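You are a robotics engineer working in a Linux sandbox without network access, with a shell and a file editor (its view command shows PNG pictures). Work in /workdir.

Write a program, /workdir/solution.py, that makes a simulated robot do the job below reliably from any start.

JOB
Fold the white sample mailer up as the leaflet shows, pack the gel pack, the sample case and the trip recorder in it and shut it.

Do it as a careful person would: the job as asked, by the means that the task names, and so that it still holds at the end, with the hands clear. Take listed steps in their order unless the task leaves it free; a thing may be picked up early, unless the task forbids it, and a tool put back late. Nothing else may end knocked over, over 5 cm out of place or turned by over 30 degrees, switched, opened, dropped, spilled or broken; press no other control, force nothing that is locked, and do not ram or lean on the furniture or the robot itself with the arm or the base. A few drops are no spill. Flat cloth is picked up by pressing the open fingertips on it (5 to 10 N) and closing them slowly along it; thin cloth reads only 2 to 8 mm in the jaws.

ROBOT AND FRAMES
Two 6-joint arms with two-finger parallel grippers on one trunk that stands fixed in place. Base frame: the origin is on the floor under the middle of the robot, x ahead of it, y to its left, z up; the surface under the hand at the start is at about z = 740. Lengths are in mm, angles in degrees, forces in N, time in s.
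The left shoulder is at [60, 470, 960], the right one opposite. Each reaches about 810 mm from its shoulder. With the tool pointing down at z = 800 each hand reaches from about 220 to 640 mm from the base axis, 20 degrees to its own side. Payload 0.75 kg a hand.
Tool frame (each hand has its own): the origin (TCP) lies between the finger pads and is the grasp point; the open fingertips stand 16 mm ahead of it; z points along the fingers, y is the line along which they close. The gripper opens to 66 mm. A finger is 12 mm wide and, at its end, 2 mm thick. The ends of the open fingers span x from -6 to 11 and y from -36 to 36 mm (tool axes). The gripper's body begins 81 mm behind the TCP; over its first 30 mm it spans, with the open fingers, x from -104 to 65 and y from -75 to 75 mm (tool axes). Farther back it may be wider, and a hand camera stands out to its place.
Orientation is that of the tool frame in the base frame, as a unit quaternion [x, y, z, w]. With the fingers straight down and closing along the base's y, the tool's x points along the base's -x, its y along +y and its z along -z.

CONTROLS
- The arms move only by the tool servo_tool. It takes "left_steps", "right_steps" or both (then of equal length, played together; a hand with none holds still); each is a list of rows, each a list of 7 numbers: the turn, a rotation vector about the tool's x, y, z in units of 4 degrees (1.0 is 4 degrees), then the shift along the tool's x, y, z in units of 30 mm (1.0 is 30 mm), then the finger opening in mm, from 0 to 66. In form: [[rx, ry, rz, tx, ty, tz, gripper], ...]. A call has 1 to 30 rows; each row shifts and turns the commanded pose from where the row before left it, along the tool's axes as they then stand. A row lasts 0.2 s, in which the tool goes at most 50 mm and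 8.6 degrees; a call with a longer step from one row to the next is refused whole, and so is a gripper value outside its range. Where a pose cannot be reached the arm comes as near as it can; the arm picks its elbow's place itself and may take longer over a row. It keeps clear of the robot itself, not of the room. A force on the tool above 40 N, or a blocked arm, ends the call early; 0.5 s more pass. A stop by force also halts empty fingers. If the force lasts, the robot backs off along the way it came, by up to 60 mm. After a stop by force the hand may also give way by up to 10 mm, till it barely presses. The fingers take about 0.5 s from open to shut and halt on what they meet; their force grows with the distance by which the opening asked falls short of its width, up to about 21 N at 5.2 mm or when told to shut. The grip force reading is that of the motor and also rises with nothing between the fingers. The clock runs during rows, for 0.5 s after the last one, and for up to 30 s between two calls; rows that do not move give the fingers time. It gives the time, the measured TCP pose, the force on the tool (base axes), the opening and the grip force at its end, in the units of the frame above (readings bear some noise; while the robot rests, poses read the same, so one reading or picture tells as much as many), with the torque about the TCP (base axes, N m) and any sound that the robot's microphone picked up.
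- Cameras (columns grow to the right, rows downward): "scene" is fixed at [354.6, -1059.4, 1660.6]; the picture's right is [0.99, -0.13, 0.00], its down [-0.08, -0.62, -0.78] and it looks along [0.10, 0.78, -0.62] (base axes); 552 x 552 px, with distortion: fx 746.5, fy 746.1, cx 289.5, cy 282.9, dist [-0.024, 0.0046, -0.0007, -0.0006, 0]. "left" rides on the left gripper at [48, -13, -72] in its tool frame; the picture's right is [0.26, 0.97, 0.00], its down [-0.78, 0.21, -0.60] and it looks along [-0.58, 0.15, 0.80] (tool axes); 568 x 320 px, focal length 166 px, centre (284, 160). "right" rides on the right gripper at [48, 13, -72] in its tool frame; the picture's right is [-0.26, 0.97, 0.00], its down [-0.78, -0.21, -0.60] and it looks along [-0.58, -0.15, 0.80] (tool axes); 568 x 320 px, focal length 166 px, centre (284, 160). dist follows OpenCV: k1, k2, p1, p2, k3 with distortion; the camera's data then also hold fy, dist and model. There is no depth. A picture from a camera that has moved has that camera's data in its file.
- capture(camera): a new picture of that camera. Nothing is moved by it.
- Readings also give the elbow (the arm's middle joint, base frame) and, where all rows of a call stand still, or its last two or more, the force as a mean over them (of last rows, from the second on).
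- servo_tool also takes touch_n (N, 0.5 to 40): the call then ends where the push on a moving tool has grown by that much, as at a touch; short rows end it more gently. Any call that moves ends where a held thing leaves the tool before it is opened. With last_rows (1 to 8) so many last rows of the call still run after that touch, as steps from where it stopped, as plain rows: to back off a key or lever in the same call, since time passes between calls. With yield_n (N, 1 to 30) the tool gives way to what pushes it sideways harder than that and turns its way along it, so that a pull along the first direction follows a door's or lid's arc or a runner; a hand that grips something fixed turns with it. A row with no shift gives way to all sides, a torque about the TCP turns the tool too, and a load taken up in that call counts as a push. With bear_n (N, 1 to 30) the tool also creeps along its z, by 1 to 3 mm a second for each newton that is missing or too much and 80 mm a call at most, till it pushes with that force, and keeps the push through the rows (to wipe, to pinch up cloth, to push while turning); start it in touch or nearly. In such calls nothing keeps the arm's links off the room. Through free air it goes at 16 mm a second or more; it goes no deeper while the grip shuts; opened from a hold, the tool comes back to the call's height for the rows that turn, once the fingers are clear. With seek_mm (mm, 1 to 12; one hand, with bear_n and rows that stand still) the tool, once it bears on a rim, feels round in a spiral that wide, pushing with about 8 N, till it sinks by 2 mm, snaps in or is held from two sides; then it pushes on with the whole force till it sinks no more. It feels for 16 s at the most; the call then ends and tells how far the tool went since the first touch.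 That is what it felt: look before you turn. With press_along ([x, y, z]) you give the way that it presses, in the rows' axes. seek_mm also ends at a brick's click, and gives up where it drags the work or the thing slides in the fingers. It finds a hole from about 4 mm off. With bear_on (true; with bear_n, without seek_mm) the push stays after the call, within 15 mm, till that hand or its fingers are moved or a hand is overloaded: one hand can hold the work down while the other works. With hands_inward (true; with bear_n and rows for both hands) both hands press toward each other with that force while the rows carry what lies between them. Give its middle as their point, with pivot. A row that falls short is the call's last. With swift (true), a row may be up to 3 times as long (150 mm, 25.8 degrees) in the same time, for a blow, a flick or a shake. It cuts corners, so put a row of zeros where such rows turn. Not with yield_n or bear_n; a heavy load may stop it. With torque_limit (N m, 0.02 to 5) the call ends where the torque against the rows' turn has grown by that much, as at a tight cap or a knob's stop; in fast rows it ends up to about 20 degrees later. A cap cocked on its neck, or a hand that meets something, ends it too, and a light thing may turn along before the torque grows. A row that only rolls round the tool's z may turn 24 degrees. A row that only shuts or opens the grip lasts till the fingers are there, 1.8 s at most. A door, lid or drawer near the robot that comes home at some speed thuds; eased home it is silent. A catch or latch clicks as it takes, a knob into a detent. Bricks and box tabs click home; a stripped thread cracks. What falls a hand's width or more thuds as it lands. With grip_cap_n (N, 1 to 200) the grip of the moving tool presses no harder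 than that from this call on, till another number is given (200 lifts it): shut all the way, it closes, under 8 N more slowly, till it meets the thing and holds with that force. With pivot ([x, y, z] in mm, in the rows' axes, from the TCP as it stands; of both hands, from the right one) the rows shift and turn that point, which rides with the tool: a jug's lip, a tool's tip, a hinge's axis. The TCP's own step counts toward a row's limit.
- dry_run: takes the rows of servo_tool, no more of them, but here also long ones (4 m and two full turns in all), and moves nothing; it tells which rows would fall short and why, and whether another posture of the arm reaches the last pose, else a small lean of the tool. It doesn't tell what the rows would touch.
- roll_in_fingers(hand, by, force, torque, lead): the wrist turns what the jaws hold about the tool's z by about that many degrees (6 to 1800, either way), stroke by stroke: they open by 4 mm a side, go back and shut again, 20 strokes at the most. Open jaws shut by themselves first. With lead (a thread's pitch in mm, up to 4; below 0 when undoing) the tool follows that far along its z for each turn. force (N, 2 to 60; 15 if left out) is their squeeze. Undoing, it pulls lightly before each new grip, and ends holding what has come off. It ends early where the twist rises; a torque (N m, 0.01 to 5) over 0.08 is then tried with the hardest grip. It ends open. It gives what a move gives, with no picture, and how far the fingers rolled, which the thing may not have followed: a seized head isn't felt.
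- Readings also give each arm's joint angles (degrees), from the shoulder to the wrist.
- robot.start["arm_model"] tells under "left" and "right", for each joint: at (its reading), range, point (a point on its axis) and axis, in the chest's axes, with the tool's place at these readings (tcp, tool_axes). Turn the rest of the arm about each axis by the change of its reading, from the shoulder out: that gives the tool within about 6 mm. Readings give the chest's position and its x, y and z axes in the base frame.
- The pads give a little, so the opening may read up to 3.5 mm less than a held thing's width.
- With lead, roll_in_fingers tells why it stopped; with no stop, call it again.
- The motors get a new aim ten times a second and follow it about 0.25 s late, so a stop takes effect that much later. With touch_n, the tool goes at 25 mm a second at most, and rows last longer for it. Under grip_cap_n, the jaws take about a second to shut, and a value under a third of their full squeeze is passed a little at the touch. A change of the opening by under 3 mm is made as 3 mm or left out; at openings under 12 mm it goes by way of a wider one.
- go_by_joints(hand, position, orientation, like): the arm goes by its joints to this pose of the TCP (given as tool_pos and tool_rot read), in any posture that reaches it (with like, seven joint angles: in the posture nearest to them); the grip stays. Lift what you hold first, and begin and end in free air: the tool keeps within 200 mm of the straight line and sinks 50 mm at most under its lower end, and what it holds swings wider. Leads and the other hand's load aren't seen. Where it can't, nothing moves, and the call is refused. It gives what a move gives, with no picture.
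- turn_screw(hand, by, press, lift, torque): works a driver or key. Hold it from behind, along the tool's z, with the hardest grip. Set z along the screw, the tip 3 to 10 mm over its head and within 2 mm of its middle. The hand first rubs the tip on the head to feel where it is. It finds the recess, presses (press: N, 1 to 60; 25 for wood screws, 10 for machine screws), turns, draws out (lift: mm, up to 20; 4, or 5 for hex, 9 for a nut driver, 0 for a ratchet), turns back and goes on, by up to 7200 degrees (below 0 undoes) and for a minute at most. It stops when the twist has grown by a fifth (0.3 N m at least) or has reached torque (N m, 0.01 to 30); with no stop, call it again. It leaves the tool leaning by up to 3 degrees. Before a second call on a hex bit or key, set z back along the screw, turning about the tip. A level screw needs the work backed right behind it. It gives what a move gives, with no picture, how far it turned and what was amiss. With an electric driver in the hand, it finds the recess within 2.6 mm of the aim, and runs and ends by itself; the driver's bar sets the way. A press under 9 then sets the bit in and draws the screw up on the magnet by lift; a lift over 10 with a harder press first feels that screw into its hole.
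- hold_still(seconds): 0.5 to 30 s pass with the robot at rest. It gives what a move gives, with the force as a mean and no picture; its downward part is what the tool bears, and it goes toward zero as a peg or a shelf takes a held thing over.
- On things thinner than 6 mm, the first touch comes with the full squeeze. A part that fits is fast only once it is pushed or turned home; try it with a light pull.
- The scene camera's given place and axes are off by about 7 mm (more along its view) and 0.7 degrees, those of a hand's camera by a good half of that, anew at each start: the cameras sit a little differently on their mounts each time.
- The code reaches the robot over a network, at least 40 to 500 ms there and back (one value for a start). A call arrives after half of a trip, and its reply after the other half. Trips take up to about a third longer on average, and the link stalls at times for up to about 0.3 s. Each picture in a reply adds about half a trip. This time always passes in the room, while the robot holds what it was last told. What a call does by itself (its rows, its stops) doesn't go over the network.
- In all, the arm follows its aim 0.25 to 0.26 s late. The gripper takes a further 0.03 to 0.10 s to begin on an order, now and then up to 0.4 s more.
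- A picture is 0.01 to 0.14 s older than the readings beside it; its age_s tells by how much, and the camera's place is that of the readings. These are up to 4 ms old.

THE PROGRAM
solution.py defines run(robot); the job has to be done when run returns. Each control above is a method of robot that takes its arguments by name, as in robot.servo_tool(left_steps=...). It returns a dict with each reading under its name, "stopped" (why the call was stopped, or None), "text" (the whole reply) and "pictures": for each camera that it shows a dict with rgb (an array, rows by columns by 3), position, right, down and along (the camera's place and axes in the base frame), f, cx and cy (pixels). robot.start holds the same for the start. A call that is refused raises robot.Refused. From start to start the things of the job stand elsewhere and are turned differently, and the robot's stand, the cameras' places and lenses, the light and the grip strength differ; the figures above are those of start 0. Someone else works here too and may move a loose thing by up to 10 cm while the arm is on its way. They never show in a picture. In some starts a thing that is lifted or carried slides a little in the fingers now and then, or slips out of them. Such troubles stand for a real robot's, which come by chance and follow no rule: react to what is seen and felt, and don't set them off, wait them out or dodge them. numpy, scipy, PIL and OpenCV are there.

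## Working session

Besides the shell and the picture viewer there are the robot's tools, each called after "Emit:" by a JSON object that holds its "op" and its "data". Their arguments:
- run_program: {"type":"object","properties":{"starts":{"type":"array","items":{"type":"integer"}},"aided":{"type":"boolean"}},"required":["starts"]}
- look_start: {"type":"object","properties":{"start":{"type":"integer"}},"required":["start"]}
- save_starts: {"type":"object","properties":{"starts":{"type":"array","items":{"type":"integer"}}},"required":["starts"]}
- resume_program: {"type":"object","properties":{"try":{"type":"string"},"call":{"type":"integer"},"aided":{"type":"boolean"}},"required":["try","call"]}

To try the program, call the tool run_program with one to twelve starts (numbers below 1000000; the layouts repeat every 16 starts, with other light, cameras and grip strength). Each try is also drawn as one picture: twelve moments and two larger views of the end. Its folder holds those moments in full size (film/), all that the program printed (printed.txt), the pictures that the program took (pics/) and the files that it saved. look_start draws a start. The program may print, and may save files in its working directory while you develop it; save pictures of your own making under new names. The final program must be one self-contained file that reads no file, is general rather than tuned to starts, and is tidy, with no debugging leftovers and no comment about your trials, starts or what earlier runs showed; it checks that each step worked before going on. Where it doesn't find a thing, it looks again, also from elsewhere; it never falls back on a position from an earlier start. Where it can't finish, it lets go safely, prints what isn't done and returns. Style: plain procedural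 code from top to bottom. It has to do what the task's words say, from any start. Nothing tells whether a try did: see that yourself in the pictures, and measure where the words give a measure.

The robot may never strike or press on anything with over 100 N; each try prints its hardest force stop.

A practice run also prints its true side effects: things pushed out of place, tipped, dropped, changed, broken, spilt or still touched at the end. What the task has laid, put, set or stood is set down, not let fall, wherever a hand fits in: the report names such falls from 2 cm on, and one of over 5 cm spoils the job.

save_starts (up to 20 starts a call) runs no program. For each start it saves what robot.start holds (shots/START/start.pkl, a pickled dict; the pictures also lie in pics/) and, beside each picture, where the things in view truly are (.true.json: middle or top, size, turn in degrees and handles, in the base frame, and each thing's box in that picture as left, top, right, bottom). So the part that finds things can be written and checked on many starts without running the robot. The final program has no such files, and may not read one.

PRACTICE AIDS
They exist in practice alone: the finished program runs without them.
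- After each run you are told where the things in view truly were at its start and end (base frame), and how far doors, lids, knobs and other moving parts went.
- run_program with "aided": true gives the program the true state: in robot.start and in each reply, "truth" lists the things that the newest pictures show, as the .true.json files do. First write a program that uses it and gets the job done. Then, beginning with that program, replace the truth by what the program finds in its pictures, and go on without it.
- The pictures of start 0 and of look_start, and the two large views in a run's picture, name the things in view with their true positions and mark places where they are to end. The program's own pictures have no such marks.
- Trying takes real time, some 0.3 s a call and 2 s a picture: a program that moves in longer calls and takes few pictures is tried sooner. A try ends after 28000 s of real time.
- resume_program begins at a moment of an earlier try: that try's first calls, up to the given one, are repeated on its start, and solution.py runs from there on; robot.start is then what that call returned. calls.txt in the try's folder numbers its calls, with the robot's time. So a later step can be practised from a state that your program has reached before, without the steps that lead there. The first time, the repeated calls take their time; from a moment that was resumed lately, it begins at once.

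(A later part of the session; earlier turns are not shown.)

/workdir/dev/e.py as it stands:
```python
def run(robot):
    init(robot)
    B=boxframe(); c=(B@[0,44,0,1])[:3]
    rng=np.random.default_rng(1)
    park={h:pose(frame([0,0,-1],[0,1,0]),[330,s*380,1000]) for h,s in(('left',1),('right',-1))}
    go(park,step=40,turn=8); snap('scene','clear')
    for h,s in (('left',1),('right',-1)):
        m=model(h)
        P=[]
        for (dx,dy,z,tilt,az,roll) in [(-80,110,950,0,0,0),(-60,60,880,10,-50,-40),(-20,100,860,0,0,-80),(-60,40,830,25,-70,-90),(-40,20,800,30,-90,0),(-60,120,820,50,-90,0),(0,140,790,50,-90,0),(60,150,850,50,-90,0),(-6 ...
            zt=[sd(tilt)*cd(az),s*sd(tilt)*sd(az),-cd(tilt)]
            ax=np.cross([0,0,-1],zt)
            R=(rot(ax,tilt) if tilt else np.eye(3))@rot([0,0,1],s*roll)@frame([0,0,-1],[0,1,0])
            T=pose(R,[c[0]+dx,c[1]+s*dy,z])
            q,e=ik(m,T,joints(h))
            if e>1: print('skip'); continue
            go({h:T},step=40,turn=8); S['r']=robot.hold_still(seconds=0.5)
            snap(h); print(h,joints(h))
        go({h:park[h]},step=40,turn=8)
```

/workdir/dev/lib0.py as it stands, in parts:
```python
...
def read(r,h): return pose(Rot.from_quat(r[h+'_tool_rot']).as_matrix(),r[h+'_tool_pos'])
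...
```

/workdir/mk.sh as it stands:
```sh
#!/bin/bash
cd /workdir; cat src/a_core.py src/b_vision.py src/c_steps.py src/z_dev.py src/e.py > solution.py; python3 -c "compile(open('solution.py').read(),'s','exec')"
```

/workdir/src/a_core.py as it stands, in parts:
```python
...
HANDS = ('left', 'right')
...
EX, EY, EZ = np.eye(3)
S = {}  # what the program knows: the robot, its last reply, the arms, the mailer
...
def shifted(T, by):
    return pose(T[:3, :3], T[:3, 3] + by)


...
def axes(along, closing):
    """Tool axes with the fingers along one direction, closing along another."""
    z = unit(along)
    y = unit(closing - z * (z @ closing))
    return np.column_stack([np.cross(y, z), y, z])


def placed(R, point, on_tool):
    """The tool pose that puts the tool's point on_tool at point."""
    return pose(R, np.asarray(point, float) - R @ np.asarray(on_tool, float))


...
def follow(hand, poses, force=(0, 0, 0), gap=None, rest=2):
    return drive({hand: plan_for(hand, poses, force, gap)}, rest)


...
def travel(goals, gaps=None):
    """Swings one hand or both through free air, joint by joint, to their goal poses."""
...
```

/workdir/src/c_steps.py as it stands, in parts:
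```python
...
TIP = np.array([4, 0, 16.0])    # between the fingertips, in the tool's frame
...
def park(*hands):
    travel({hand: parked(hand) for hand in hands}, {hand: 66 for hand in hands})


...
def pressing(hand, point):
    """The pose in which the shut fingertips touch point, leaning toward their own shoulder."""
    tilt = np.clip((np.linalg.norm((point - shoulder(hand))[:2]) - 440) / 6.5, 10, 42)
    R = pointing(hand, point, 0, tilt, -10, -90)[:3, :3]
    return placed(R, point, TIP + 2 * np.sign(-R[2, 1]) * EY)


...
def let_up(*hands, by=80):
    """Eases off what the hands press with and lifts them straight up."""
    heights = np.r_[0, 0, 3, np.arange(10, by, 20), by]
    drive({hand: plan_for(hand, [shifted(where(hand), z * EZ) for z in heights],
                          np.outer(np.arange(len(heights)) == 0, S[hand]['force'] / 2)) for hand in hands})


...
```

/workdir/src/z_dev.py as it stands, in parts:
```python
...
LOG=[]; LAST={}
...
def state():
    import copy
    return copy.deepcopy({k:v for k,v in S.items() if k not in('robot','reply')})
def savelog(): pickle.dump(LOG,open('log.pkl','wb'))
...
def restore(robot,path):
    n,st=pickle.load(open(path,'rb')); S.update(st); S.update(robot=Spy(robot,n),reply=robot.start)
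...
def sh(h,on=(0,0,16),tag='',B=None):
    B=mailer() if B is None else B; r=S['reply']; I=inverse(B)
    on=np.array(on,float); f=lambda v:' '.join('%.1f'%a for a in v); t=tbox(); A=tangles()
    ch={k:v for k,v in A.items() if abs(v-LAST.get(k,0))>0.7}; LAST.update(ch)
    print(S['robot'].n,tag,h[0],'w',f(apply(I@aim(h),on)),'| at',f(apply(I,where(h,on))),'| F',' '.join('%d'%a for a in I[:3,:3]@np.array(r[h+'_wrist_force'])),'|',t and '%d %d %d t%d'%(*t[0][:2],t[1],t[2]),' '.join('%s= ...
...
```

```bash
cd /workdir; cat src/c_steps.py; cat src/z_dev.py; cat src/e.py; cat dev/mock.py; cat dev/ld.py; cat dev/sheet.py
```

```text
# ---------------------------------------------------------------- looking

TIP = np.array([4, 0, 16.0])    # between the fingertips, in the tool's frame


def pointing(hand, target, distance, tilt, swing=0, roll=0):
    """A pose that points at target, leaning away from the hand's own shoulder."""
    way = heading(target - shoulder(hand)) + SIDE[hand] * swing
    along = level(way) * sin(tilt) - EZ * cos(tilt)
    return pose(axes(along, level(way + 90)) @ turn(EZ, SIDE[hand] * roll), target - along * distance)


def parked(hand):
    return pointing(hand, np.array([400, SIDE[hand] * 250, TABLE]), 200, 25, -10, -90)


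def park(*hands):
    travel({hand: parked(hand) for hand in hands}, {hand: 66 for hand in hands})


def calibrate():
    """Finds the blank, and learns from pictures of it where the hands truly are."""
    believe('mailer', [400, 0, 0], SPREAD[AT['mailer']])
    if not locate(view_of('scene', S['robot'].start['pictures']['scene']), 210, 180):
        raise Trouble('the mailer is not to be seen')
    for hand in HANDS:
        find_fingers(view_of(hand, S['robot'].start['pictures'][hand]))
    park(*HANDS)
    for hand in HANDS:
        far = 45
        for nearer, *stance in ((0, 220, 25, 0, 0), (60, 130, 10, 0, -70), (50, 120, 45, -40, -90), (60, 120, 20, 20, 60)):
            middle = apply(mailer(), [0, 44, 0])
            T = pointing(hand, middle + nearer * level(heading(shoulder(hand) - middle)), *stance)
            if posture_for(hand, T) is not None:
                travel({hand: T})
                if locate(take(hand), far, 9):
                    far = 0
        park(hand)


def look(hand, far=0, swing=0):
    return locate(take(hand), far, swing)


def unsettle(mm, degrees):
    """Allows for the mailer having shifted by so much."""
    at = AT['mailer']
    S['P'][at, at] += np.square([mm, mm, degrees])


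# ---------------------------------------------------------------- holding and sliding the mailer

MIDDLE = np.array([0, 44, 0.0])     # of the flat blank


def pressing(hand, point):
    """The pose in which the shut fingertips touch point, leaning toward their own shoulder."""
    tilt = np.clip((np.linalg.norm((point - shoulder(hand))[:2]) - 440) / 6.5, 10, 42)
    R = pointing(hand, point, 0, tilt, -10, -90)[:3, :3]
    return placed(R, point, TIP + 2 * np.sign(-R[2, 1]) * EY)


def press_down(goals, newtons):
    """Brings the shut fingertips over their goals, sets them down and presses."""
    travel({hand: shifted(T, 70 * EZ) for hand, T in goals.items()}, {hand: 0 for hand in goals})
    heights, forces = [52, 34, 18, 8, 4, 1, 0, 0, 0], newtons * np.array([0, 0, 0, 0, 0, 0.1, 0.4, 0.7, 1])
    drive({hand: plan_for(hand, [shifted(T, z * EZ) for z in heights], np.outer(-forces, EZ))
           for hand, T in goals.items()})


def let_up(*hands, by=80):
    """Eases off what the hands press with and lifts them straight up."""
    heights = np.r_[0, 0, 3, np.arange(10, by, 20), by]
    drive({hand: plan_for(hand, [shifted(where(hand), z * EZ) for z in heights],
                          np.outer(np.arange(len(heights)) == 0, S[hand]['force'] / 2)) for hand in hands})


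def slide_stroke(shift, swing):
    """With a fingertip of each hand on the flat blank, shifts its middle and turns it about that."""
    B = mailer()
    middle = apply(B, MIDDLE) + CARD * EZ
    shares = np.linspace(0, 1, int(max(np.linalg.norm(shift) / 10, abs(swing) / 5, 3)) + 1)
    tracks = {hand: np.array([middle + shift * s + 88 * level(90 * SIDE[hand] + swing * (s - 0.5)) for s in shares])
              for hand in HANDS}
    press_down({hand: pressing(hand, track[0]) for hand, track in tracks.items()}, 6)
    before = [where(hand, TIP) for hand in HANDS]
    plans = {}
    for hand, track in tracks.items():
        drag = [3 * unit(b - a) for a, b in zip(track, track[1:])] + [np.zeros(3)]
        plans[hand] = plan_for(hand, [pressing(hand, p) for p in [*track[1:], track[-1]]], np.array(drag) - 6 * EZ)
    drive(plans)
    after = [where(hand, TIP) for hand in HANDS]
    for h in HANDS: sh(h, TIP, 'slid')
    let_up(*HANDS, by=120)
    R = turn(EZ, heading(after[0] - after[1]) - heading(before[0] - before[1]))
    moved = placed(R, np.mean(after, 0), np.mean(before, 0)) @ B
    believe('mailer', [*moved[:2, 3], heading(moved[:3, 0])], [30, 30, 15])


def lay_blank(goal):
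    """Slides and turns the flat blank until it lies at goal."""
    for _ in range(7):
        shift = apply(goal, MIDDLE) - apply(mailer(), MIDDLE)
        swing = wrap(heading(goal[:3, 0]) - heading(mailer()[:3, 0]))
        if np.linalg.norm(shift) < 12 and abs(swing) < 6:
            return
        slide_stroke(shift, 0 if np.linalg.norm(shift) > 70 else swing / np.ceil(abs(swing) / 70))
        print('exp', S['x'][AT['mailer']])
        if not (look('left', 60, 24) or look('right', 60, 24)):
            raise Trouble('the mailer is not to be seen')
        print('seen', S['x'][AT['mailer']], tbox())
    raise Trouble('the blank does not slide to where it can be folded')


# ---------------------------------------------------------------- folding a lying panel

LEAN = 45       # of the folding finger, over the table
SPREAD_GAP = 30


def crease_frame(panel, along):
    """A frame on the panel's crease, so far along it: x points out over the flat panel, z up."""
    _, point, axis, outline = PANELS[panel]
    out = np.array([-axis[1], axis[0], 0.0])
    origin = np.array([*point, CARD / 2]) + along * np.abs([*axis, 0])
    width = max((np.array([*p, 0]) - origin) @ out for p in outline)
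    return mailer() @ pose(np.column_stack([out, np.cross(EZ, out), EZ]), origin), width


def folding(hand, C, u, z, lean=LEAN):
    """The pose in which the lower fingertip's inner edge lies u out from the crease and z over it."""
    R = C[:3, :3] @ axes([-cos(lean), 0, -sin(lean)], SIDE[hand] * EZ)
    return placed(R, apply(C, [u, 0, z]), lower_tip(R))


def lower_tip(R):
    return TIP - np.sign(R[2, 1]) * SPREAD_GAP / 2 * EY


def lift_edge(hand, C, width, rise, squeeze=10):
    """Presses the fingertip against the panel's edge and swings it up by friction."""
    out, holder = C[:3, 0], OTHER[hand]
    down = [folding(hand, C, width + 3, z) for z in (25, 12, 5, 1.5, 0, -0.5)]
    follow(hand, line(aim(hand), down[0]) + down[1:], gap=SPREAD_GAP)
    on = lower_tip(down[0][:3, :3]); sh(hand, on, 'down', C)
    shares = np.array([0, 0.2, 0.4, 0.7, 1])
    angles = np.r_[0 * shares, np.arange(3, rise + 0.1, 4)]
    pushes = np.r_[shares, np.ones(len(angles) - len(shares))] * squeeze
    forces = np.array([-f * (out * cos(a) + EZ * sin(a)) + (1.5 * EZ if a else -2 * EZ) for a, f in zip(angles, pushes)])
    poses = [folding(hand, C, width * cos(a), width * sin(a)) for a in angles]
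    for part in (slice(0, 5), slice(5, 8), slice(8, None)):
        drive({hand: plan_for(hand, poses[part], forces[part]),
               holder: plan_for(holder, [aim(holder)] * len(poses[part]), np.outer(pushes[part] / 2, out) + S[holder]['force'][2] * EZ)})
        sh(hand, on, 'lift', C)
    r = width + np.array([0, 0, 6, 12])
    drive({hand: plan_for(hand, [folding(hand, C, a * cos(rise), a * sin(rise)) for a in r] + [folding(hand, C, width + 12, 10)],
                          np.outer([0.5, 0, 0, 0, 0], forces[-1])),
           holder: plan_for(holder, [aim(holder)], S[holder]['force'][2] * EZ)})
    sh(hand, on, 'off', C)
    sh(holder, TIP, 'holder')


def fold_over(hand, C, radius, start, end):
    """From under the raised panel, carries it over its crease with the fingertip."""
    angles = np.arange(start, end + 0.1, 7.5)
    poses = [folding(hand, C, radius * cos(a) + 1.5 * sin(a), radius * sin(a) - 1.5 * cos(a)) for a in angles]
    on = lower_tip(poses[0][:3, :3])
    follow(hand, line(aim(hand), folding(hand, C, radius + 24, 3), 8) + line(folding(hand, C, radius + 24, 3), poses[0], 6))
    sh(hand, on, 'under', C)
    for i in range(0, len(poses), 4):
        follow(hand, poses[i:i + 4]); sh(hand, on, 'arc%d' % angles[i:i + 4][-1], C)

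# ---- dev only
import pickle, time, glob, os
np.set_printoptions(precision=1,suppress=True,linewidth=200)
LOG=[]; LAST={}
class Spy:
    def __init__(s,robot,n=0): s.r=robot; s.n=n; s.start=robot.start; s.Refused=robot.Refused; s.tag=''
    def __getattr__(s,k):
        f=getattr(s.r,k)
        def g(**kw):
            s.n+=1; r=f(**kw)
            if r.get('stopped'): print(s.n,'STOP',r['stopped'])
            if k=='capture':
                c=kw['camera']
                LOG.append(dict(cam=c,tag=s.tag,pic=r['pictures'][c],truth=r.get('truth'),r={a:b for a,b in S['reply'].items() if a not in('pictures','truth')},n=s.n,S=state()))
                s.tag=''
            return r
        return g
def state():
    import copy
    return copy.deepcopy({k:v for k,v in S.items() if k not in('robot','reply')})
def savelog(): pickle.dump(LOG,open('log.pkl','wb'))
def snap(c,tag=''):
    S['robot'].tag=tag; return S['robot'].capture(camera=c)['pictures'][c]
def mark(name):
    pickle.dump((S['robot'].n,state()),open('mark_%s.pkl'%name,'wb')); print('MARK',name,S['robot'].n)
def restore(robot,path):
    n,st=pickle.load(open(path,'rb')); S.update(st); S.update(robot=Spy(robot,n),reply=robot.start)
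SHORT={'left side':'sL','right side':'sR','left front ear':'feL','right front ear':'feR','left back ear':'beL','right back ear':'beR','front wall':'front','wall top':'top','inner wall':'inner','back wall':'back','lid':'lid','left lid wing':'wL','right lid wing':'wR','lid flap':'flap'}
def tangles(truth=None):
    truth=truth or S['reply'].get('truth') or []
    return {SHORT[t['name'][20:]]:t['now'] for t in truth if 'now' in t and abs(t['now'])>0.5}
def tbox(truth=None):
    for t in truth or S['reply'].get('truth') or []:
        if t['name']=='white sample mailer': return t['centre'],t['yaw'],t['tilt']
def trueB(truth=None):
    truth=truth or S['reply']['truth']
    T={t['name'][20:]:t for t in truth if t['name'].startswith('white')}
    m=T['']; a=np.radians(m['yaw']); B=pose(turn(EZ,m['yaw']),[*m['centre'][:2],740])
    piv={'back wall':(0,56.6),'front wall':(0,-56.6),'left side':(-91.5,0),'right side':(91.5,0)}
    if abs(T.get('lid',{'now':9})['now'])+abs(T.get('back wall',{'now':9})['now'])<3: piv['lid flap']=(0,202.7); piv['lid']=(0,99.7);piv['left lid wing']=(-87,151.4);piv['right lid wing']=(87,151.4)
    A=[piv[k] for k in piv if k in T]; Bq=[T[k]['pivot'][:2] for k in piv if k in T]
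    if len(A)>1:
        A=np.array(A,float);Bq=np.array(Bq,float); a0=A-A.mean(0); b0=Bq-Bq.mean(0)
        num=(a0[:,0]*b0[:,1]-a0[:,1]*b0[:,0]).sum()+8000*np.sin(a); den=(a0*b0).sum()+8000*np.cos(a); a=np.arctan2(num,den)
        B[:3,:3]=turn(EZ,np.degrees(a)); B[:2,3]=Bq.mean(0)-B[:2,:2]@A.mean(0)
    return B
def sh(h,on=(0,0,16),tag='',B=None):
    B=mailer() if B is None else B; r=S['reply']; I=inverse(B)
    on=np.array(on,float); f=lambda v:' '.join('%.1f'%a for a in v); t=tbox(); A=tangles()
    ch={k:v for k,v in A.items() if abs(v-LAST.get(k,0))>0.7}; LAST.update(ch)
    print(S['robot'].n,tag,h[0],'w',f(apply(I@aim(h),on)),'| at',f(apply(I,where(h,on))),'| F',' '.join('%d'%a for a in I[:3,:3]@np.array(r[h+'_wrist_force'])),'|',t and '%d %d %d t%d'%(*t[0][:2],t[1],t[2]),' '.join('%s=%.0f'%kv for kv in ch.items()))
def run(robot):
    try: main(robot)
    except Exception as e:
        import traceback; print('EXC',repr(e),[(f.name,f.lineno) for f in traceback.extract_tb(e.__traceback__)][1:])
    finally: savelog()
def main(robot):
    begin(Spy(robot))
    calibrate(); mark('cal')
    print(S['x'][AT['mailer']],tbox())
    lay_blank(pose(turn(EZ,-90),[380,0,TABLE])); mark('A1')
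    for hand,panel in (('left','left side'),('right','right side')):
        o=OTHER[hand]
        C,w=crease_frame(panel,0)
        travel({hand:folding(hand,C,w+30,80)},{hand:66})
        press_down({o:pressing(o,apply(mailer(),[20*SIDE[hand],0,3]))},20); unsettle(2,1)
        print(look(hand),S['x'][AT['mailer']],tbox(),S[hand]['q'],S[o]['q'])
        C,w=crease_frame(panel,0)
        lift_edge(hand,C,w,43); snap(hand,'lifted')
        fold_over(hand,C,27,15,165 if hand=='left' else 180); snap('scene','over')
        if hand=='right':
            for f in (5,10):
                follow(hand,[aim(hand)],-f*EZ); sh(hand,lower_tip(aim(hand)),'press',C)
        T=where(hand)
        follow(hand,[folding(hand,C,40*cos(a)+8,40*sin(a)+8) for a in (160,140,120,100)]+[folding(hand,C,25,60),folding(hand,C,50,90)],gap=66)
        sh(hand,TIP,'done',C); believe(panel,88,10); print(look(hand),angle_of(panel))
        let_up(o,by=110); mark(panel[0])
"""kinematic mock: python3 dev/mock.py [start]"""
import sys,pickle,json,copy,os,numpy as np
G={}; exec(open('/workdir/solution.py').read(),G)
k=int(sys.argv[1]) if len(sys.argv)>1 else 1
class Mock:
    class Refused(Exception): pass
    def __init__(s):
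        s.start=pickle.load(open(f'/workdir/shots/{k}/start.pkl','rb'))
        t=json.load(open(f'/workdir/shots/{k}/pics/000_scene.true.json')); s.start['truth']=t['things'] if isinstance(t,dict) else t
        s.r=copy.deepcopy(s.start); s.T={h:G['pose'](G['Rotation'].from_quat(s.r[h+'_tool_rot']).as_matrix(),s.r[h+'_tool_pos']) for h in('left','right')}; s.rows=0
    def servo_tool(s,**kw):
        for h in s.T:
            rows=kw.get(h+'_steps')
            if not rows: continue
            assert len(rows)<=30
            q=np.array(s.r[h+'_joint angles'])
            for r in rows:
                r=np.array(r); assert np.linalg.norm(r[:3])*4<=8.6 and np.linalg.norm(r[3:6])*30<=50 and 0<=r[6]<=66,r
                s.T[h]=s.T[h]@G['twist'](np.r_[r[3:6]*30,r[:3]*4]); q[G['JOINTS']],e=G['backward'](h,s.T[h],q[G['JOINTS']])
            s.r[h+'_joint angles']=list(q); s.r[h+'_tool_pos']=list(s.T[h][:3,3]); s.r[h+'_tool_rot']=list(G['Rotation'].from_matrix(s.T[h][:3,:3]).as_quat()); s.r[h+'_finger_gap']=rows[-1][6]; n=len(rows)
        s.r['time_s']+=0.2*n+0.5
        return copy.copy(s.r)
    def hold_still(s,seconds): return copy.copy(s.r)
    def capture(s,camera): return {'pictures':{camera:s.start['pictures'][camera]},'truth':s.start['truth']}
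os.makedirs('/tmp/mock',exist_ok=True); os.chdir('/tmp/mock')
_loc=G['locate']
G['locate']=lambda v,far=0,swing=0: _loc(v,far,swing) if far>200 else True
m=Mock(); G['run'](m); print('time',m.r['time_s'])
for f in ('a_core','b_vision','z_dev'): exec(compile(open(f'/workdir/src/{f}.py').read(),f,'exec'))
def fresh(k):
    class R: start=pickle.load(open(f'/workdir/shots/{k%16}/start.pkl','rb'))
    begin(R); return R.start
def rundir(n,k=None): return sorted(glob.glob('/workdir/runs/%03d_start%s'%(n,'*' if k is None else k)))[0]
def grid(ims,cols,name='/workdir/v/a.png'):
    ims=list(ims)
    while len(ims)%cols: ims.append(ims[0]*0)
    cv2.imwrite(name,np.vstack([np.hstack(ims[i:i+cols]) for i in range(0,len(ims),cols)]))
def overlay(v,sc=1,x=None,crop=None):
    x=S['x'] if x is None else x
    im=(255*(v['rgb'][:,:,::-1]/255.)**0.8).astype(np.uint8)
    im=cv2.resize(im,None,fx=sc,fy=sc,interpolation=cv2.INTER_CUBIC)
    mis,shown,good,px=match_edges(v,x,2); r=np.full(len(px),9.); 
    if good.any(): r[good]=abs(mis(x))
    for u,s,e in zip(px,shown,r):
        if s: cv2.circle(im,tuple(int(a) for a in ((u+.5)*sc-.5)*4),int(2+2*sc),(0,200,0) if e<.8 else (0,0,255),-1,cv2.LINE_AA,2)
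    return im
import pickle,cv2,numpy as np,sys,glob
def last(): return sorted(glob.glob('runs/*'))[-1]
def main():
    a=sys.argv[1:]
    d=last() if not a or a[0]=='-' else glob.glob('runs/%03d_*'%int(a[0]))[0]
    L=pickle.load(open(d+'/log.pkl','rb'))
    idx=eval(a[1]) if len(a)>1 else range(len(L))
    cols=int(a[2]) if len(a)>2 else 3
    sc=float(a[3]) if len(a)>3 else 1
    ims=[]
    for i in idx:
        l=L[i]; im=l['pic']['rgb'][:,:,::-1].copy()
        if l['cam']=='scene':
            p=l['pic']; dd=np.array([370,0,770])-p['position']; u=p['cx']+p['f']*(dd@p['right'])/(dd@p['along']); v=p['cy']+p['f']*(dd@p['down'])/(dd@p['along'])
            s=(dd@p['along'])/p['f']*1.15
            im=cv2.warpAffine(im,np.float32([[s,0,284-s*u],[0,s,160-s*v]]),(568,320),flags=cv2.INTER_CUBIC)
        im=(255*(im/255.)**0.8).astype(np.uint8)
        im=cv2.resize(im,None,fx=sc,fy=sc,interpolation=cv2.INTER_CUBIC if sc>1 else cv2.INTER_AREA)
        cv2.putText(im,f"{i} c{l['n']} {l['cam'][0]} {l['tag']}",(3,16),0,0.55,(0,255,255),2)
        ims.append(im)
    while len(ims)%cols: ims.append(ims[0]*0)
    cv2.imwrite('v/a.png',np.vstack([np.hstack(ims[i:i+cols]) for i in range(0,len(ims),cols)]))
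    print(d,len(L))
main()
```

```bash
cd /workdir; ls runs; ls start0/pics; cat shots/0/pics/000_scene.true.json | head -c 6000
```

```text
002_start1
003_start1
004_start3
005_start1
006_start1
006_start2
007_start1
008_start1
009_start1
010_start1
010_start12
010_start2
011_start0
011_start11
011_start3
011_start5
011_start6
011_start8
012_start3
013_start3
014_start3
000_left.json
000_left.png
000_right.json
000_right.png
000_scene.json
000_scene.png
{"time_s": 0.0, "things": [{"name": "white sample mailer", "centre": [473.0, -107.0, 741.0], "size": [183.0, 113.0, 3.0], "yaw": 6.0, "tilt": 0, "foot_top_z": [740.0, 743.0], "box": [235, 328, 351, 389]}, {"name": "gel pack", "centre": [532.0, 362.0, 751.0], "size": [44.0, 83.0, 22.0], "yaw": 54.0, "tilt": 0, "foot_top_z": [740.0, 762.0], "box": [270, 198, 308, 212]}, {"name": "white sample mailer inside", "top": [473.0, -106.0, 743.0], "size": [156.0, 76.0], "yaw": 6.0}, {"name": "sample case", "centre": [680.0, -339.0, 752.0], "size": [44.0, 78.0, 24.0], "yaw": 163.0, "tilt": 0, "foot_top_z": [740.0, 764.0], "box": [428, 417, 459, 467]}, {"name": "trip recorder", "centre": [451.0, -367.0, 749.0], "size": [32.0, 68.0, 18.0], "yaw": -35.0, "tilt": 0, "foot_top_z": [740.0, 758.0], "box": [281, 452, 318, 496]}, {"name": "white sample mailer inner wall", "centre": [487.0, -234.0, 741.0], "handles": [[488.0, -247.0, 741.0]], "moves": "turns", "axis": [-0.99, -0.11, 0.0], "pivot": [485.0, -213.0, 741.0], "now": 0.0, "shut_open": [90.0, 0.0], "box": [255, 390, 364, 428]}, {"name": "white sample mailer wall top", "centre": [484.0, -210.0, 741.0], "moves": "turns", "axis": [-0.99, -0.11, 0.0], "pivot": [484.0, -206.0, 741.0], "now": -0.0, "shut_open": [90.0, 0.0], "box": [254, 388, 358, 411]}, {"name": "white sample mailer left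 lid wing", "centre": [355.0, 35.0, 741.0], "handles": [[343.0, 43.0, 741.0]], "moves": "turns", "axis": [-0.11, 0.99, 0.0], "pivot": [371.0, 34.0, 741.0], "now": 0.0, "shut_open": [90.0, 0.0], "box": [208, 297, 233, 327]}, {"name": "white sample mailer front wall", "centre": [482.0, -185.0, 741.0], "moves": "turns", "axis": [-0.99, -0.11, 0.0], "pivot": [479.0, -164.0, 741.0], "now": -0.0, "shut_open": [90.0, 0.0], "box": [247, 370, 359, 408]}, {"name": "white sample mailer lid flap", "centre": [450.0, 111.0, 741.0], "handles": [[449.0, 121.0, 741.0]], "moves": "turns", "axis": [0.99, 0.11, 0.0], "pivot": [452.0, 94.0, 741.0], "now": 0.0, "shut_open": [90.0, 0.0], "box": [226, 274, 283, 294]}, {"name": "white sample mailer left front ear", "centre": [370.0, -199.0, 741.0], "handles": [[381.0, -219.0, 741.0]], "moves": "turns", "axis": [-0.99, -0.11, 0.0], "pivot": [366.0, -172.0, 741.0], "now": -0.0, "shut_open": [90.0, 0.0], "box": [223, 388, 252, 416]}, {"name": "white sample mailer lid", "centre": [457.0, 43.0, 741.0], "moves": "turns", "axis": [0.99, 0.11, 0.0], "pivot": [463.0, -8.0, 741.0], "now": -0.0, "shut_open": [90.0, 0.0], "box": [224, 286, 305, 328]}, {"name": "white sample mailer left back ear", "centre": [353.0, -42.0, 741.0], "handles": [[360.0, -23.0, 741.0]], "moves": "turns", "axis": [0.99, 0.11, 0.0], "pivot": [355.0, -67.0, 741.0], "now": 0.0, "shut_open": [90.0, 0.0], "box": [211, 328, 234, 349]}, {"name": "white sample mailer back wall", "centre": [465.0, -30.0, 741.0], "moves": "turns", "axis": [0.99, 0.11, 0.0], "pivot": [467.0, -51.0, 741.0], "now": -0.0, "shut_open": [90.0, 0.0], "box": [231, 314, 332, 344]}, {"name": "white sample mailer right front ear", "centre": [594.0, -175.0, 741.0], "handles": [[592.0, -197.0, 741.0]], "moves": "turns",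 "axis": [-0.99, -0.11, 0.0], "pivot": [592.0, -148.0, 741.0], "now": -0.0, "shut_open": [90.0, 0.0], "box": [352, 365, 379, 392]}, {"name": "white sample mailer left side", "centre": [361.0, -119.0, 741.0], "moves": "turns", "axis": [-0.11, 0.99, 0.0], "pivot": [382.0, -117.0, 741.0], "now": 0.0, "shut_open": [90.0, 0.0], "box": [212, 345, 247, 393]}]}
```

View /workdir/start0/pics/000_scene.png

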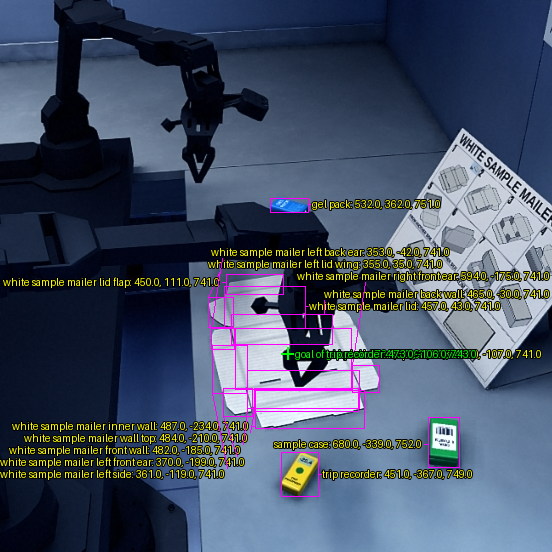

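```bash
cd /workdir; cat runs/014_start3/printed.txt; echo ------; cat runs/009_start1/printed.txt | cut -c1-220 | tail -40; ls runs/014_start3 runs/014_start3/film
```

```text
MARK cal 19
[390.1 -34.4 -16.9] ([391.0, -35.0, 741.0], -17.0, 0)
22 STOP stopped in row 8 (left hand): the force on the tool passed its limit at 40 N (the readings are from after the stop); the commanded pose is now the measured one
22 slid l w 11.8 123.5 3.4 | at 11.8 123.5 3.4 | F 8 -4 0 | 399 -38 -38 t0 
22 slid r w 30.9 -48.9 3.2 | at 30.9 -48.9 3.2 | F -1 -2 2 | 399 -38 -38 t0 
exp [389.8 -34.5 -47.1]
seen [397.2 -35.9 -38.1] ([397.0, -36.0, 742.0], -38.0, 0)
27 slid l w -17.7 130.3 3.6 | at -21.7 129.0 3.3 | F -1 1 14 | 395 -17 -75 t0 wL=1
27 slid r w 17.1 -39.3 3.4 | at 31.2 -40.3 2.1 | F 3 -1 14 | 395 -17 -75 t0 
exp [384.5  -5.2 -86.8]
seen [395.7 -16.7 -73.8] ([396.0, -17.0, 742.0], -74.0, 0)
32 slid l w -86.5 68.6 3.5 | at -87.8 65.4 3.1 | F 1 1 12 | 387 -5 -86 t0 wR=1
32 slid r w 70.8 -2.9 3.4 | at 80.6 4.3 2.5 | F 3 0 9 | 387 -5 -86 t0 
exp [384.6  -4.  -88.2]
seen [387.2  -5.1 -85. ] ([387.0, -5.0, 741.0], -85.0, 0)
MARK A1 34
38 STOP stopped in row 11 (right hand): the force on the tool passed its limit at 40 N (the readings are from after the stop); the commanded pose is now the measured one
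True [385.4  -5.1 -85. ] ([386.0, -5.0, 741.0], -85.0, 0) [ 29.2  19.7 122.6  79.5  36.1 151.5] [50.8 44.2 83.3  8.3 33.9 70.5]
40 down l w 46.1 0.0 -0.5 | at 46.1 5.4 -0.2 | F 1 0 0 | 386 -5 -85 t0 
41 lift l w 43.1 0.0 0.0 | at 19.2 24.7 5.9 | F -1 -1 -4 | 386 -18 -83 t0 
42 lift l w 42.3 0.0 8.2 | at 14.4 24.0 19.6 | F -2 -2 -1 | 386 -18 -83 t0 
43 lift l w 31.5 0.0 29.4 | at 17.4 23.0 26.2 | F -2 -1 0 | 386 -18 -83 t0 
44 off l w 55.1 0.0 10.0 | at 55.0 4.5 11.5 | F 1 3 0 | 386 -18 -83 t0 
44 holder r w 20.6 7.1 4.0 | at 21.6 8.2 3.9 | F 0 1 -1 | 386 -18 -83 t0 
46 under l w 26.5 0.0 5.5 | at 27.6 5.0 4.4 | F 0 0 -1 | 386 -18 -83 t0 
47 arc37 l w 22.3 0.0 15.3 | at 22.8 2.8 15.4 | F -2 -2 -4 | 386 -18 -83 t0 
48 arc67 l w 11.7 0.0 24.4 | at 11.5 3.7 24.7 | F -2 -1 -2 | 386 -18 -83 t0 
49 arc97 l w -2.0 0.0 27.0 | at -0.9 3.8 26.8 | F 1 2 -1 | 386 -18 -83 t0 
50 arc127 l w -15.2 0.0 22.3 | at -13.5 4.1 22.4 | F 0 0 -1 | 386 -18 -83 t0 
51 arc157 l w -24.4 0.0 11.7 | at -22.6 4.1 11.6 | F 0 0 -2 | 386 -18 -83 t0 
52 arc165 l w -25.7 0.0 8.4 | at -24.8 4.6 8.7 | F 1 0 0 | 386 -18 -83 t0 
54 done l w 39.4 0.0 100.6 | at 40.4 3.5 99.7 | F -2 -2 -3 | 386 -17 -83 t0 
False 88.0
MARK l 56
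61 STOP stopped in row 11 (left hand): the force on the tool passed its limit at 40 N (the readings are from after the stop); the commanded pose is now the measured one
False [385.4  -5.1 -85. ] ([385.0, -18.0, 742.0], -83.0, 0) [ 23.8  24.7 113.3  68.2  46.  146.9] [52.6 44.5 82.7  7.4 35.2 76.9]
63 down r w 46.1 -0.0 -0.5 | at 44.4 0.5 1.6 | F 0 -2 5 | 387 -16 -83 t0 
64 lift r w 43.1 -0.0 0.0 | at 5.6 -24.1 5.5 | F -1 2 -1 | 382 -1 -85 t0 
65 lift r w 42.3 -0.0 8.2 | at 4.8 -26.9 13.5 | F 0 2 -3 | 382 -1 -85 t0 
66 lift r w 31.5 -0.0 29.4 | at 9.8 -25.4 19.9 | F -1 3 -2 | 382 -1 -85 t0 
67 off r w 55.1 -0.0 10.0 | at 55.8 -1.2 9.0 | F 0 -3 1 | 382 -1 -85 t0 
67 holder l w -19.2 -3.0 4.5 | at -18.9 -2.1 5.7 | F -1 0 0 | 382 -1 -85 t0 
69 under r w 26.5 -0.0 5.5 | at 27.0 -1.5 3.6 | F -1 2 -2 | 382 -1 -85 t0 
70 arc37 r w 22.3 -0.0 15.3 | at 23.0 -2.8 11.0 | F -1 3 -3 | 382 -1 -85 t0 
71 arc67 r w 11.7 -0.0 24.4 | at 13.1 -2.3 19.6 | F -1 4 -5 | 382 -1 -85 t0 
72 arc97 r w -2.0 -0.0 27.0 | at -1.3 -2.0 24.8 | F -1 1 0 | 382 -1 -85 t0 
73 arc127 r w -15.2 -0.0 22.3 | at -13.7 -1.6 19.6 | F -1 0 -1 | 382 -1 -85 t0 
74 arc157 r w -24.4 -0.0 11.7 | at -22.9 -1.8 8.9 | F 0 -1 0 | 382 -1 -85 t0 
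75 arc180 r w -27.0 -0.0 1.5 | at -25.9 -0.8 2.0 | F 1 -3 3 | 383 0 -85 t0 
77 press r w -27.0 -0.0 1.5 | at -25.5 -1.0 1.0 | F -1 0 10 | 383 0 -85 t0 
78 press r w -27.0 -0.0 1.5 | at -25.0 -0.9 0.2 | F -1 0 21 | 383 0 -85 t0 
79 done r w 39.4 -0.0 100.6 | at 40.3 -3.8 94.9 | F -2 3 -5 | 392 -94 -87 t20 sL=2 beL=1
False 88.0
MARK r 81
------
32  l w [-118.    -0.    29.5] at [-120.2    0.1   27.5] F [-15.2  -1.6  -3.5] [313.0, -14.0] {'left side': 32.4}
33 back l w [-145.    -0.    29.5] at [-141.9   -1.    30.4] F [ 5.7  3.9 -8.7] [313.0, -14.0] {'left side': 10.3}
35 under l w [-116.    -0.     5.5] at [-116.7    0.4    5.5] F [-7.5 -4.4  4.9] [313.0, -14.0] {'left side': 14.7}
44 45 l w [-106.8   -0.    24.3] at [-111.3   -0.9   19.6] F [ -4.1   0.  -12.2] [313.0, -14.0] {'left side': 35.6}
49 back l w [-114.9   -0.     7. ] at [-114.8   -1.     8.3] F [0.2 0.3 3.9] [313.0, -14.0] {'left side': 19.3}
49  l w [-114.9   -0.     7. ] at [-115.6   -1.7    6.9] F [-0.2 -0.4  3.6] [313.0, -15.0] {'left side': 17.4}
63 70 l w [-96.6  -0.   30.8] at [-103.2   -0.6   24.9] F [-7.2 -1.1 -9.1] [313.0, -15.0] {'left side': 51.8}
68 back l w [-111.3   -0.    18.5] at [-111.    -1.1   19.8] F [2.3 2.5 3.2] [313.0, -15.0] {'left side': 36.0}
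68  l w [-111.3   -0.    18.5] at [-112.5   -2.3   18. ] F [0.  1.1 2.2] [312.0, -15.0] {'left side': 33.0}
82 95 l w [-84.6  -0.   32.4] at [-88.3  -0.4  31.1] F [-11.6  -5.5   5.7] [313.0, -15.0] {'left side': 84.2}
87 back l w [-103.1   -0.    27.5] at [-102.8   -1.1   28.1] F [3.4 3.3 0.8] [312.0, -15.0] {'left side': 56.0}
87  l w [-103.1   -0.    27.5] at [-104.7   -2.    26.7] F [-0.7  1.1  0.1] [312.0, -15.0] {'left side': 51.9}
100 115 l w [-75.2  -0.   29.9] at [-78.5   1.9  29.2] F [-11.3  -3.5   6.1] [312.0, -15.0] {'left side': 105.4}
105 back l w [-94.3   0.   31.6] at [-94.   -1.1  31. ] F [ 6.1  5.7 -8.7] [312.0, -15.0] {'left side': 73.8}
105  l w [-94.3   0.   31.6] at [-94.8  -1.3  31.9] F [ 5.   4.5 -8. ] [312.0, -15.0] {'left side': 72.7}
118 135 l w [-67.2  -0.   24.3] at [-69.9   2.9  24.9] F [-9.3 -2.9  7. ] [312.0, -15.0] {'left side': 126.3}
123 back l w [-84.6  -0.   32.4] at [-84.8  -1.5  32.1] F [ 7.1  6.1 -7.5] [312.0, -16.0] {'left side': 91.1}
123  l w [-84.6  -0.   32.4] at [-85.8  -2.1  33. ] F [ 3.6  1.9 -5.8] [312.0, -16.0] {'left side': 89.1}
124  l w [-140.   -0.   40.] at [-139.3   -2.1   44. ] F [ 1.1  1.3 -3.1] [312.0, -16.0] {'left side': 67.8}
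124  l w [-140.   -0.   40.] at [-138.8   -1.9   45.6] F [ 1.1 -0.  -1.3] [312.0, -16.0] {'left side': 67.7}
124  l w [-140.   -0.   40.] at [-138.9   -1.5   46.4] F [0.1 0.1 0.4] [312.0, -16.0] {'left side': 67.7}
runs/014_start3:
calls.txt
film
film.png
log.pkl
mark_A1.pkl
mark_cal.pkl
mark_l.pkl
mark_r.pkl
pics
printed.txt
solution.py

runs/014_start3/film:
00_0s.png
01_17s.png
02_34s.png
03_47s.png
04_59s.png
05_76s.png
06_93s.png
07_112s.png
08_122s.png
09_142s.png
10_168s.png
11_177s.png
```

```bash
cd /workdir; python3 -c "
import cv2,numpy as np
a=[cv2.imread('runs/014_start3/film/'+n) for n in ('10_168s.png','11_177s.png')]
print(a[0].shape)
cv2.imwrite('v/a.png',np.hstack(a))
"; sed -n 60,85p runs/014_start3/calls.txt | cut -c1-200
```

```text
(400, 640, 3)
60 142.8 s servo_tool
61 145.5 s servo_tool
62 145.5 s capture
63 148.5 s servo_tool
64 150.5 s servo_tool
65 152.1 s servo_tool
66 154.7 s servo_tool
67 156.6 s servo_tool
68 156.7 s capture
69 159.1 s servo_tool
70 160.9 s servo_tool
71 162.6 s servo_tool
72 164.4 s servo_tool
73 166.2 s servo_tool
74 167.9 s servo_tool
75 169.5 s servo_tool
76 169.6 s capture
77 170.8 s servo_tool
78 171.9 s servo_tool
79 174.3 s servo_tool
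80 174.3 s capture
81 177.4 s servo_tool
```

View /workdir/v/a.png

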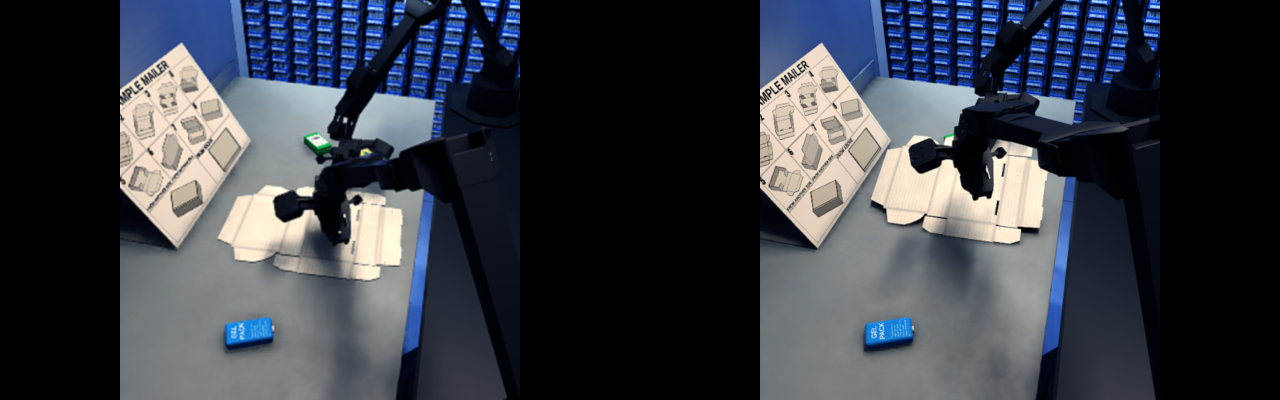

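```bash
cd /workdir; python3 - <<'E'
import re
s=open('src/z_dev.py').read()
s=s.replace("""            if k=='capture':""","""            if k in('servo_tool','hold_still'): REC.append(dict(n=s.n,cmd={h:S[h]['command'].copy() for h in HANDS},r={a:b for a,b in r.items() if a not in('pictures','text')}))
            if k=='capture':""")
s=s.replace("LOG=[]; LAST={}","LOG=[]; LAST={}; REC=[]")
s=s.replace("def savelog(): pickle.dump(LOG,open('log.pkl','wb'))","def savelog(): pickle.dump(LOG,open('log.pkl','wb')); pickle.dump((REC,state()),open('rec.pkl','wb'))")
open('src/z_dev.py','w').write(s)
E
cat > src/e.py <<'E'
def main(robot):
    restore(robot,'/workdir/runs/014_start3/mark_A1.pkl')
    park('right')
    hand='left'
    for p,R in ((np.array([330,230,740.]),None),(np.array([400,190,740.]),axes([0,-1,-1],EZ))):
        T=pressing(hand,p) if R is None else placed(R,p,TIP)
        travel({hand:shifted(T,70*EZ)},{hand:0})
        follow(hand,[shifted(T,z*EZ) for z in (50,30,15,6,2,0)],rest=4); sh(hand,TIP,'0',np.eye(4))
        for f in ((0,0,-2),(0,0,-4),(0,0,-6),(0,0,-8),(0,0,-10),(2,0,-10),(4,0,-10),(-2,0,-10),(-4,0,-10),(0,0,-10),(0,2,-10),(0,4,-10),(0,-2,-10),(0,-4,-10),(0,0,-10),(0,0,-5),(0,0,0)):
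            follow(hand,[T],f,rest=4); sh(hand,TIP,str(f),np.eye(4))
        let_up(hand)
E
./mk.sh
```

```text
(no output)
```

Emit:
{"op": "resume_program", "data": {"try": "014_start3", "call": 34, "aided": true}}

```text
start 3: the program ran to its end; ended at 162 s after 41 calls; force stops 1, the hardest at 40 N; side effects: none; picture: runs/015_start3/film.png
truly, at the start (base frame, mm): white sample mailer middle [391.0, -35.0, 741.0], turned -17.0 degrees; gel pack middle [458.0, 293.0, 751.0], turned -65.0 degrees; white sample mailer inside top [391.0, -33.0, 743.0], turned -17.0 degrees; sample case middle [498.0, -301.0, 752.0], turned 46.0 degrees; trip recorder middle [362.0, -284.0, 749.0], turned -139.0 degrees; white sample mailer left back ear middle [305.0, 72.0, 741.0], turned to 0.0 degrees (shut 90.0, open 0.0); white sample mailer inner wall middle [354.0, -157.0, 741.0], turned to 0.0 degrees (shut 90.0, open 0.0); white sample mailer left lid wing middle [337.0, 142.0, 741.0], turned to 0.0 degrees (shut 90.0, open 0.0); white sample mailer wall top middle [361.0, -134.0, 741.0], turned to -0.0 degrees (shut 90.0, open 0.0); white sample mailer back wall middle [413.0, 40.0, 741.0], turned to -0.0 degrees (shut 90.0, open 0.0); white sample mailer front wall middle [368.0, -110.0, 741.0], turned to -0.0 degrees (shut 90.0, open 0.0); white sample mailer lid middle [434.0, 110.0, 741.0], turned to -0.0 degrees (shut 90.0, open 0.0); white sample mailer left side middle [282.0, -2.0, 741.0], turned to 0.0 degrees (shut 90.0, open 0.0); white sample mailer right front ear middle [476.0, -144.0, 741.0], turned to -0.0 degrees (shut 90.0, open 0.0); white sample mailer lid flap middle [454.0, 176.0, 741.0], turned to 0.0 degrees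 (shut 90.0, open 0.0); white sample mailer left front ear middle [259.0, -79.0, 741.0], turned to -0.0 degrees (shut 90.0, open 0.0)
truly, at the end (base frame, mm): white sample mailer middle [387.0, -5.0, 741.0], turned -85.0 degrees; gel pack middle [458.0, 293.0, 751.0], turned -65.0 degrees; sample case middle [498.0, -301.0, 752.0], turned 46.0 degrees; trip recorder middle [362.0, -284.0, 749.0], turned -139.0 degrees; white sample mailer left side middle [376.0, 108.0, 742.0], turned to 0.3 degrees (shut 90.0, open 0.0); white sample mailer left back ear middle [454.0, 115.0, 742.0], turned to 0.3 degrees (shut 90.0, open 0.0); white sample mailer left front ear middle [296.0, 100.0, 742.0], turned to 0.0 degrees (shut 90.0, open 0.0); white sample mailer left lid wing middle [530.0, 111.0, 742.0], turned to 0.8 degrees (shut 90.0, open 0.0); white sample mailer back wall middle [465.0, 2.0, 742.0], turned to 0.1 degrees (shut 90.0, open 0.0); white sample mailer front wall middle [309.0, -12.0, 742.0], turned to 0.4 degrees (shut 90.0, open 0.0); white sample mailer wall top middle [284.0, -14.0, 742.0], turned to -0.0 degrees (shut 90.0, open 0.0); white sample mailer lid middle [537.0, 9.0, 742.0], turned to -0.1 degrees (shut 90.0, open 0.0); white sample mailer right front ear middle [317.0, -125.0, 742.0], turned to 0.3 degrees (shut 90.0, open 0.0); white sample mailer right side middle [397.0, -118.0, 742.0], turned to 0.1 degrees (shut 90.0, open 0.0); white sample mailer inner wall middle [259.0, -17.0, 742.0], turned to -0.0 degrees (shut 90.0, open 0.0); white sample mailer lid flap middle [605.0, 15.0, 742.0], turned to 0.7 degrees (shut 90.0, open 0.0)
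truly, parts that move: white sample mailer left back ear turns from 90 (shut) to 0 (open) degrees: 0 at the start, 0 to 0.3 on the way, 0.3 at the end; white sample mailer inner wall turns from 90 (shut) to 0 (open) degrees: 0 at the start, 0 to 0 on the way, -0 at the end; white sample mailer left lid wing turns from 90 (shut) to 0 (open) degrees: 0 at the start, 0 to 0.8 on the way, 0.8 at the end; white sample mailer wall top turns from 90 (shut) to 0 (open) degrees: -0 at the start, -0 to -0 on the way, -0 at the end; white sample mailer back wall turns from 90 (shut) to 0 (open) degrees: -0 at the start, -0.1 to 0.2 on the way, 0.1 at the end; white sample mailer front wall turns from 90 (shut) to 0 (open) degrees: -0 at the start, -0 to 0.5 on the way, 0.4 at the end; white sample mailer lid turns from 90 (shut) to 0 (open) degrees: -0 at the start, -0.2 to 0.1 on the way, -0.1 at the end; white sample mailer left side turns from 90 (shut) to 0 (open) degrees: 0 at the start, 0 to 0.3 on the way, 0.3 at the end
2 740.1 | F -7 0 17 | 387 -5 -85 t0 
45 (-2, 0, -10) l w 331.2 228.5 740.3 | at 326.0 230.6 740.5 | F 2 2 13 | 387 -5 -85 t0 
46 (-4, 0, -10) l w 331.2 228.5 740.3 | at 325.9 230.8 740.5 | F 6 1 14 | 387 -5 -85 t0 
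47 (0, 0, -10) l w 331.2 228.5 740.3 | at 326.2 230.5 740.5 | F 0 0 12 | 387 -5 -85 t0 
48 (0, 2, -10) l w 331.2 228.5 740.3 | at 326.1 230.7 740.4 | F 1 -4 15 | 387 -5 -85 t0 
49 (0, 4, -10) l w 331.2 228.5 740.3 | at 326.0 231.0 740.3 | F 1 -7 15 | 387 -5 -85 t0 
50 (0, -2, -10) l w 331.2 228.5 740.3 | at 326.4 230.2 740.6 | F 0 4 13 | 387 -5 -85 t0 
51 (0, -4, -10) l w 331.2 228.5 740.3 | at 326.4 229.9 740.3 | F 0 8 16 | 387 -5 -85 t0 
52 (0, 0, -10) l w 331.2 228.5 740.3 | at 325.9 230.5 740.2 | F -1 0 10 | 387 -5 -85 t0 
53 (0, 0, -5) l w 331.2 228.5 740.3 | at 326.0 230.3 740.2 | F 2 0 3 | 387 -5 -85 t0 
54 (0, 0, 0) l w 331.2 228.5 740.3 | at 326.2 230.0 740.5 | F 0 0 -4 | 387 -5 -85 t0 
57 0 l w 400.0 190.0 740.0 | at 396.6 188.6 743.0 | F 0 0 0 | 387 -5 -85 t0 
58 (0, 0, -2) l w 400.0 190.0 740.0 | at 396.3 189.3 741.9 | F 0 0 0 | 387 -5 -85 t0 
59 (0, 0, -4) l w 400.0 190.0 740.0 | at 396.2 190.0 741.1 | F 0 0 6 | 387 -5 -85 t0 
60 (0, 0, -6) l w 400.0 190.0 740.0 | at 396.1 190.2 740.9 | F -2 -1 9 | 387 -5 -85 t0 
61 (0, 0, -8) l w 400.0 190.0 740.0 | at 396.2 190.4 740.6 | F 0 0 12 | 387 -5 -85 t0 
62 (0, 0, -10) l w 400.0 190.0 740.0 | at 396.2 190.4 740.6 | F 0 -1 18 | 387 -5 -85 t0 
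63 (2, 0, -10) l w 400.0 190.0 740.0 | at 396.4 190.3 740.5 | F -2 2 20 | 387 -5 -85 t0 
64 (4, 0, -10) l w 400.0 190.0 740.0 | at 396.5 190.3 740.5 | F -10 2 24 | 387 -5 -85 t0 
65 (-2, 0, -10) l w 400.0 190.0 740.0 | at 396.2 190.4 740.6 | F 3 -3 18 | 387 -5 -85 t0 
66 (-4, 0, -10) l w 400.0 190.0 740.0 | at 395.9 190.4 740.7 | F 10 -5 16 | 387 -5 -85 t0 
67 (0, 0, -10) l w 400.0 190.0 740.0 | at 396.2 190.3 740.6 | F 1 0 21 | 387 -5 -85 t0 
68 (0, 2, -10) l w 400.0 190.0 740.0 | at 396.2 190.4 740.6 | F 4 -4 20 | 387 -5 -85 t0 
69 (0, 4, -10) l w 400.0 190.0 740.0 | at 396.2 190.5 740.5 | F -1 -8 21 | 387 -5 -85 t0 
70 (0, -2, -10) l w 400.0 190.0 740.0 | at 396.2 190.3 740.6 | F 3 3 18 | 387 -5 -85 t0 
71 (0, -4, -10) l w 400.0 190.0 740.0 | at 396.1 190.1 740.8 | F 1 7 19 | 387 -5 -85 t0 
72 (0, 0, -10) l w 400.0 190.0 740.0 | at 396.2 190.4 740.5 | F -3 0 19 | 387 -5 -85 t0 
73 (0, 0, -5) l w 400.0 190.0 740.0 | at 396.1 190.0 741.0 | F 0 1 10 | 387 -5 -85 t0 
74 (0, 0, 0) l w 400.0 190.0 740.0 | at 398.9 187.8 743.5 | F 2 0 -1 | 387 -5 -85 t0
```

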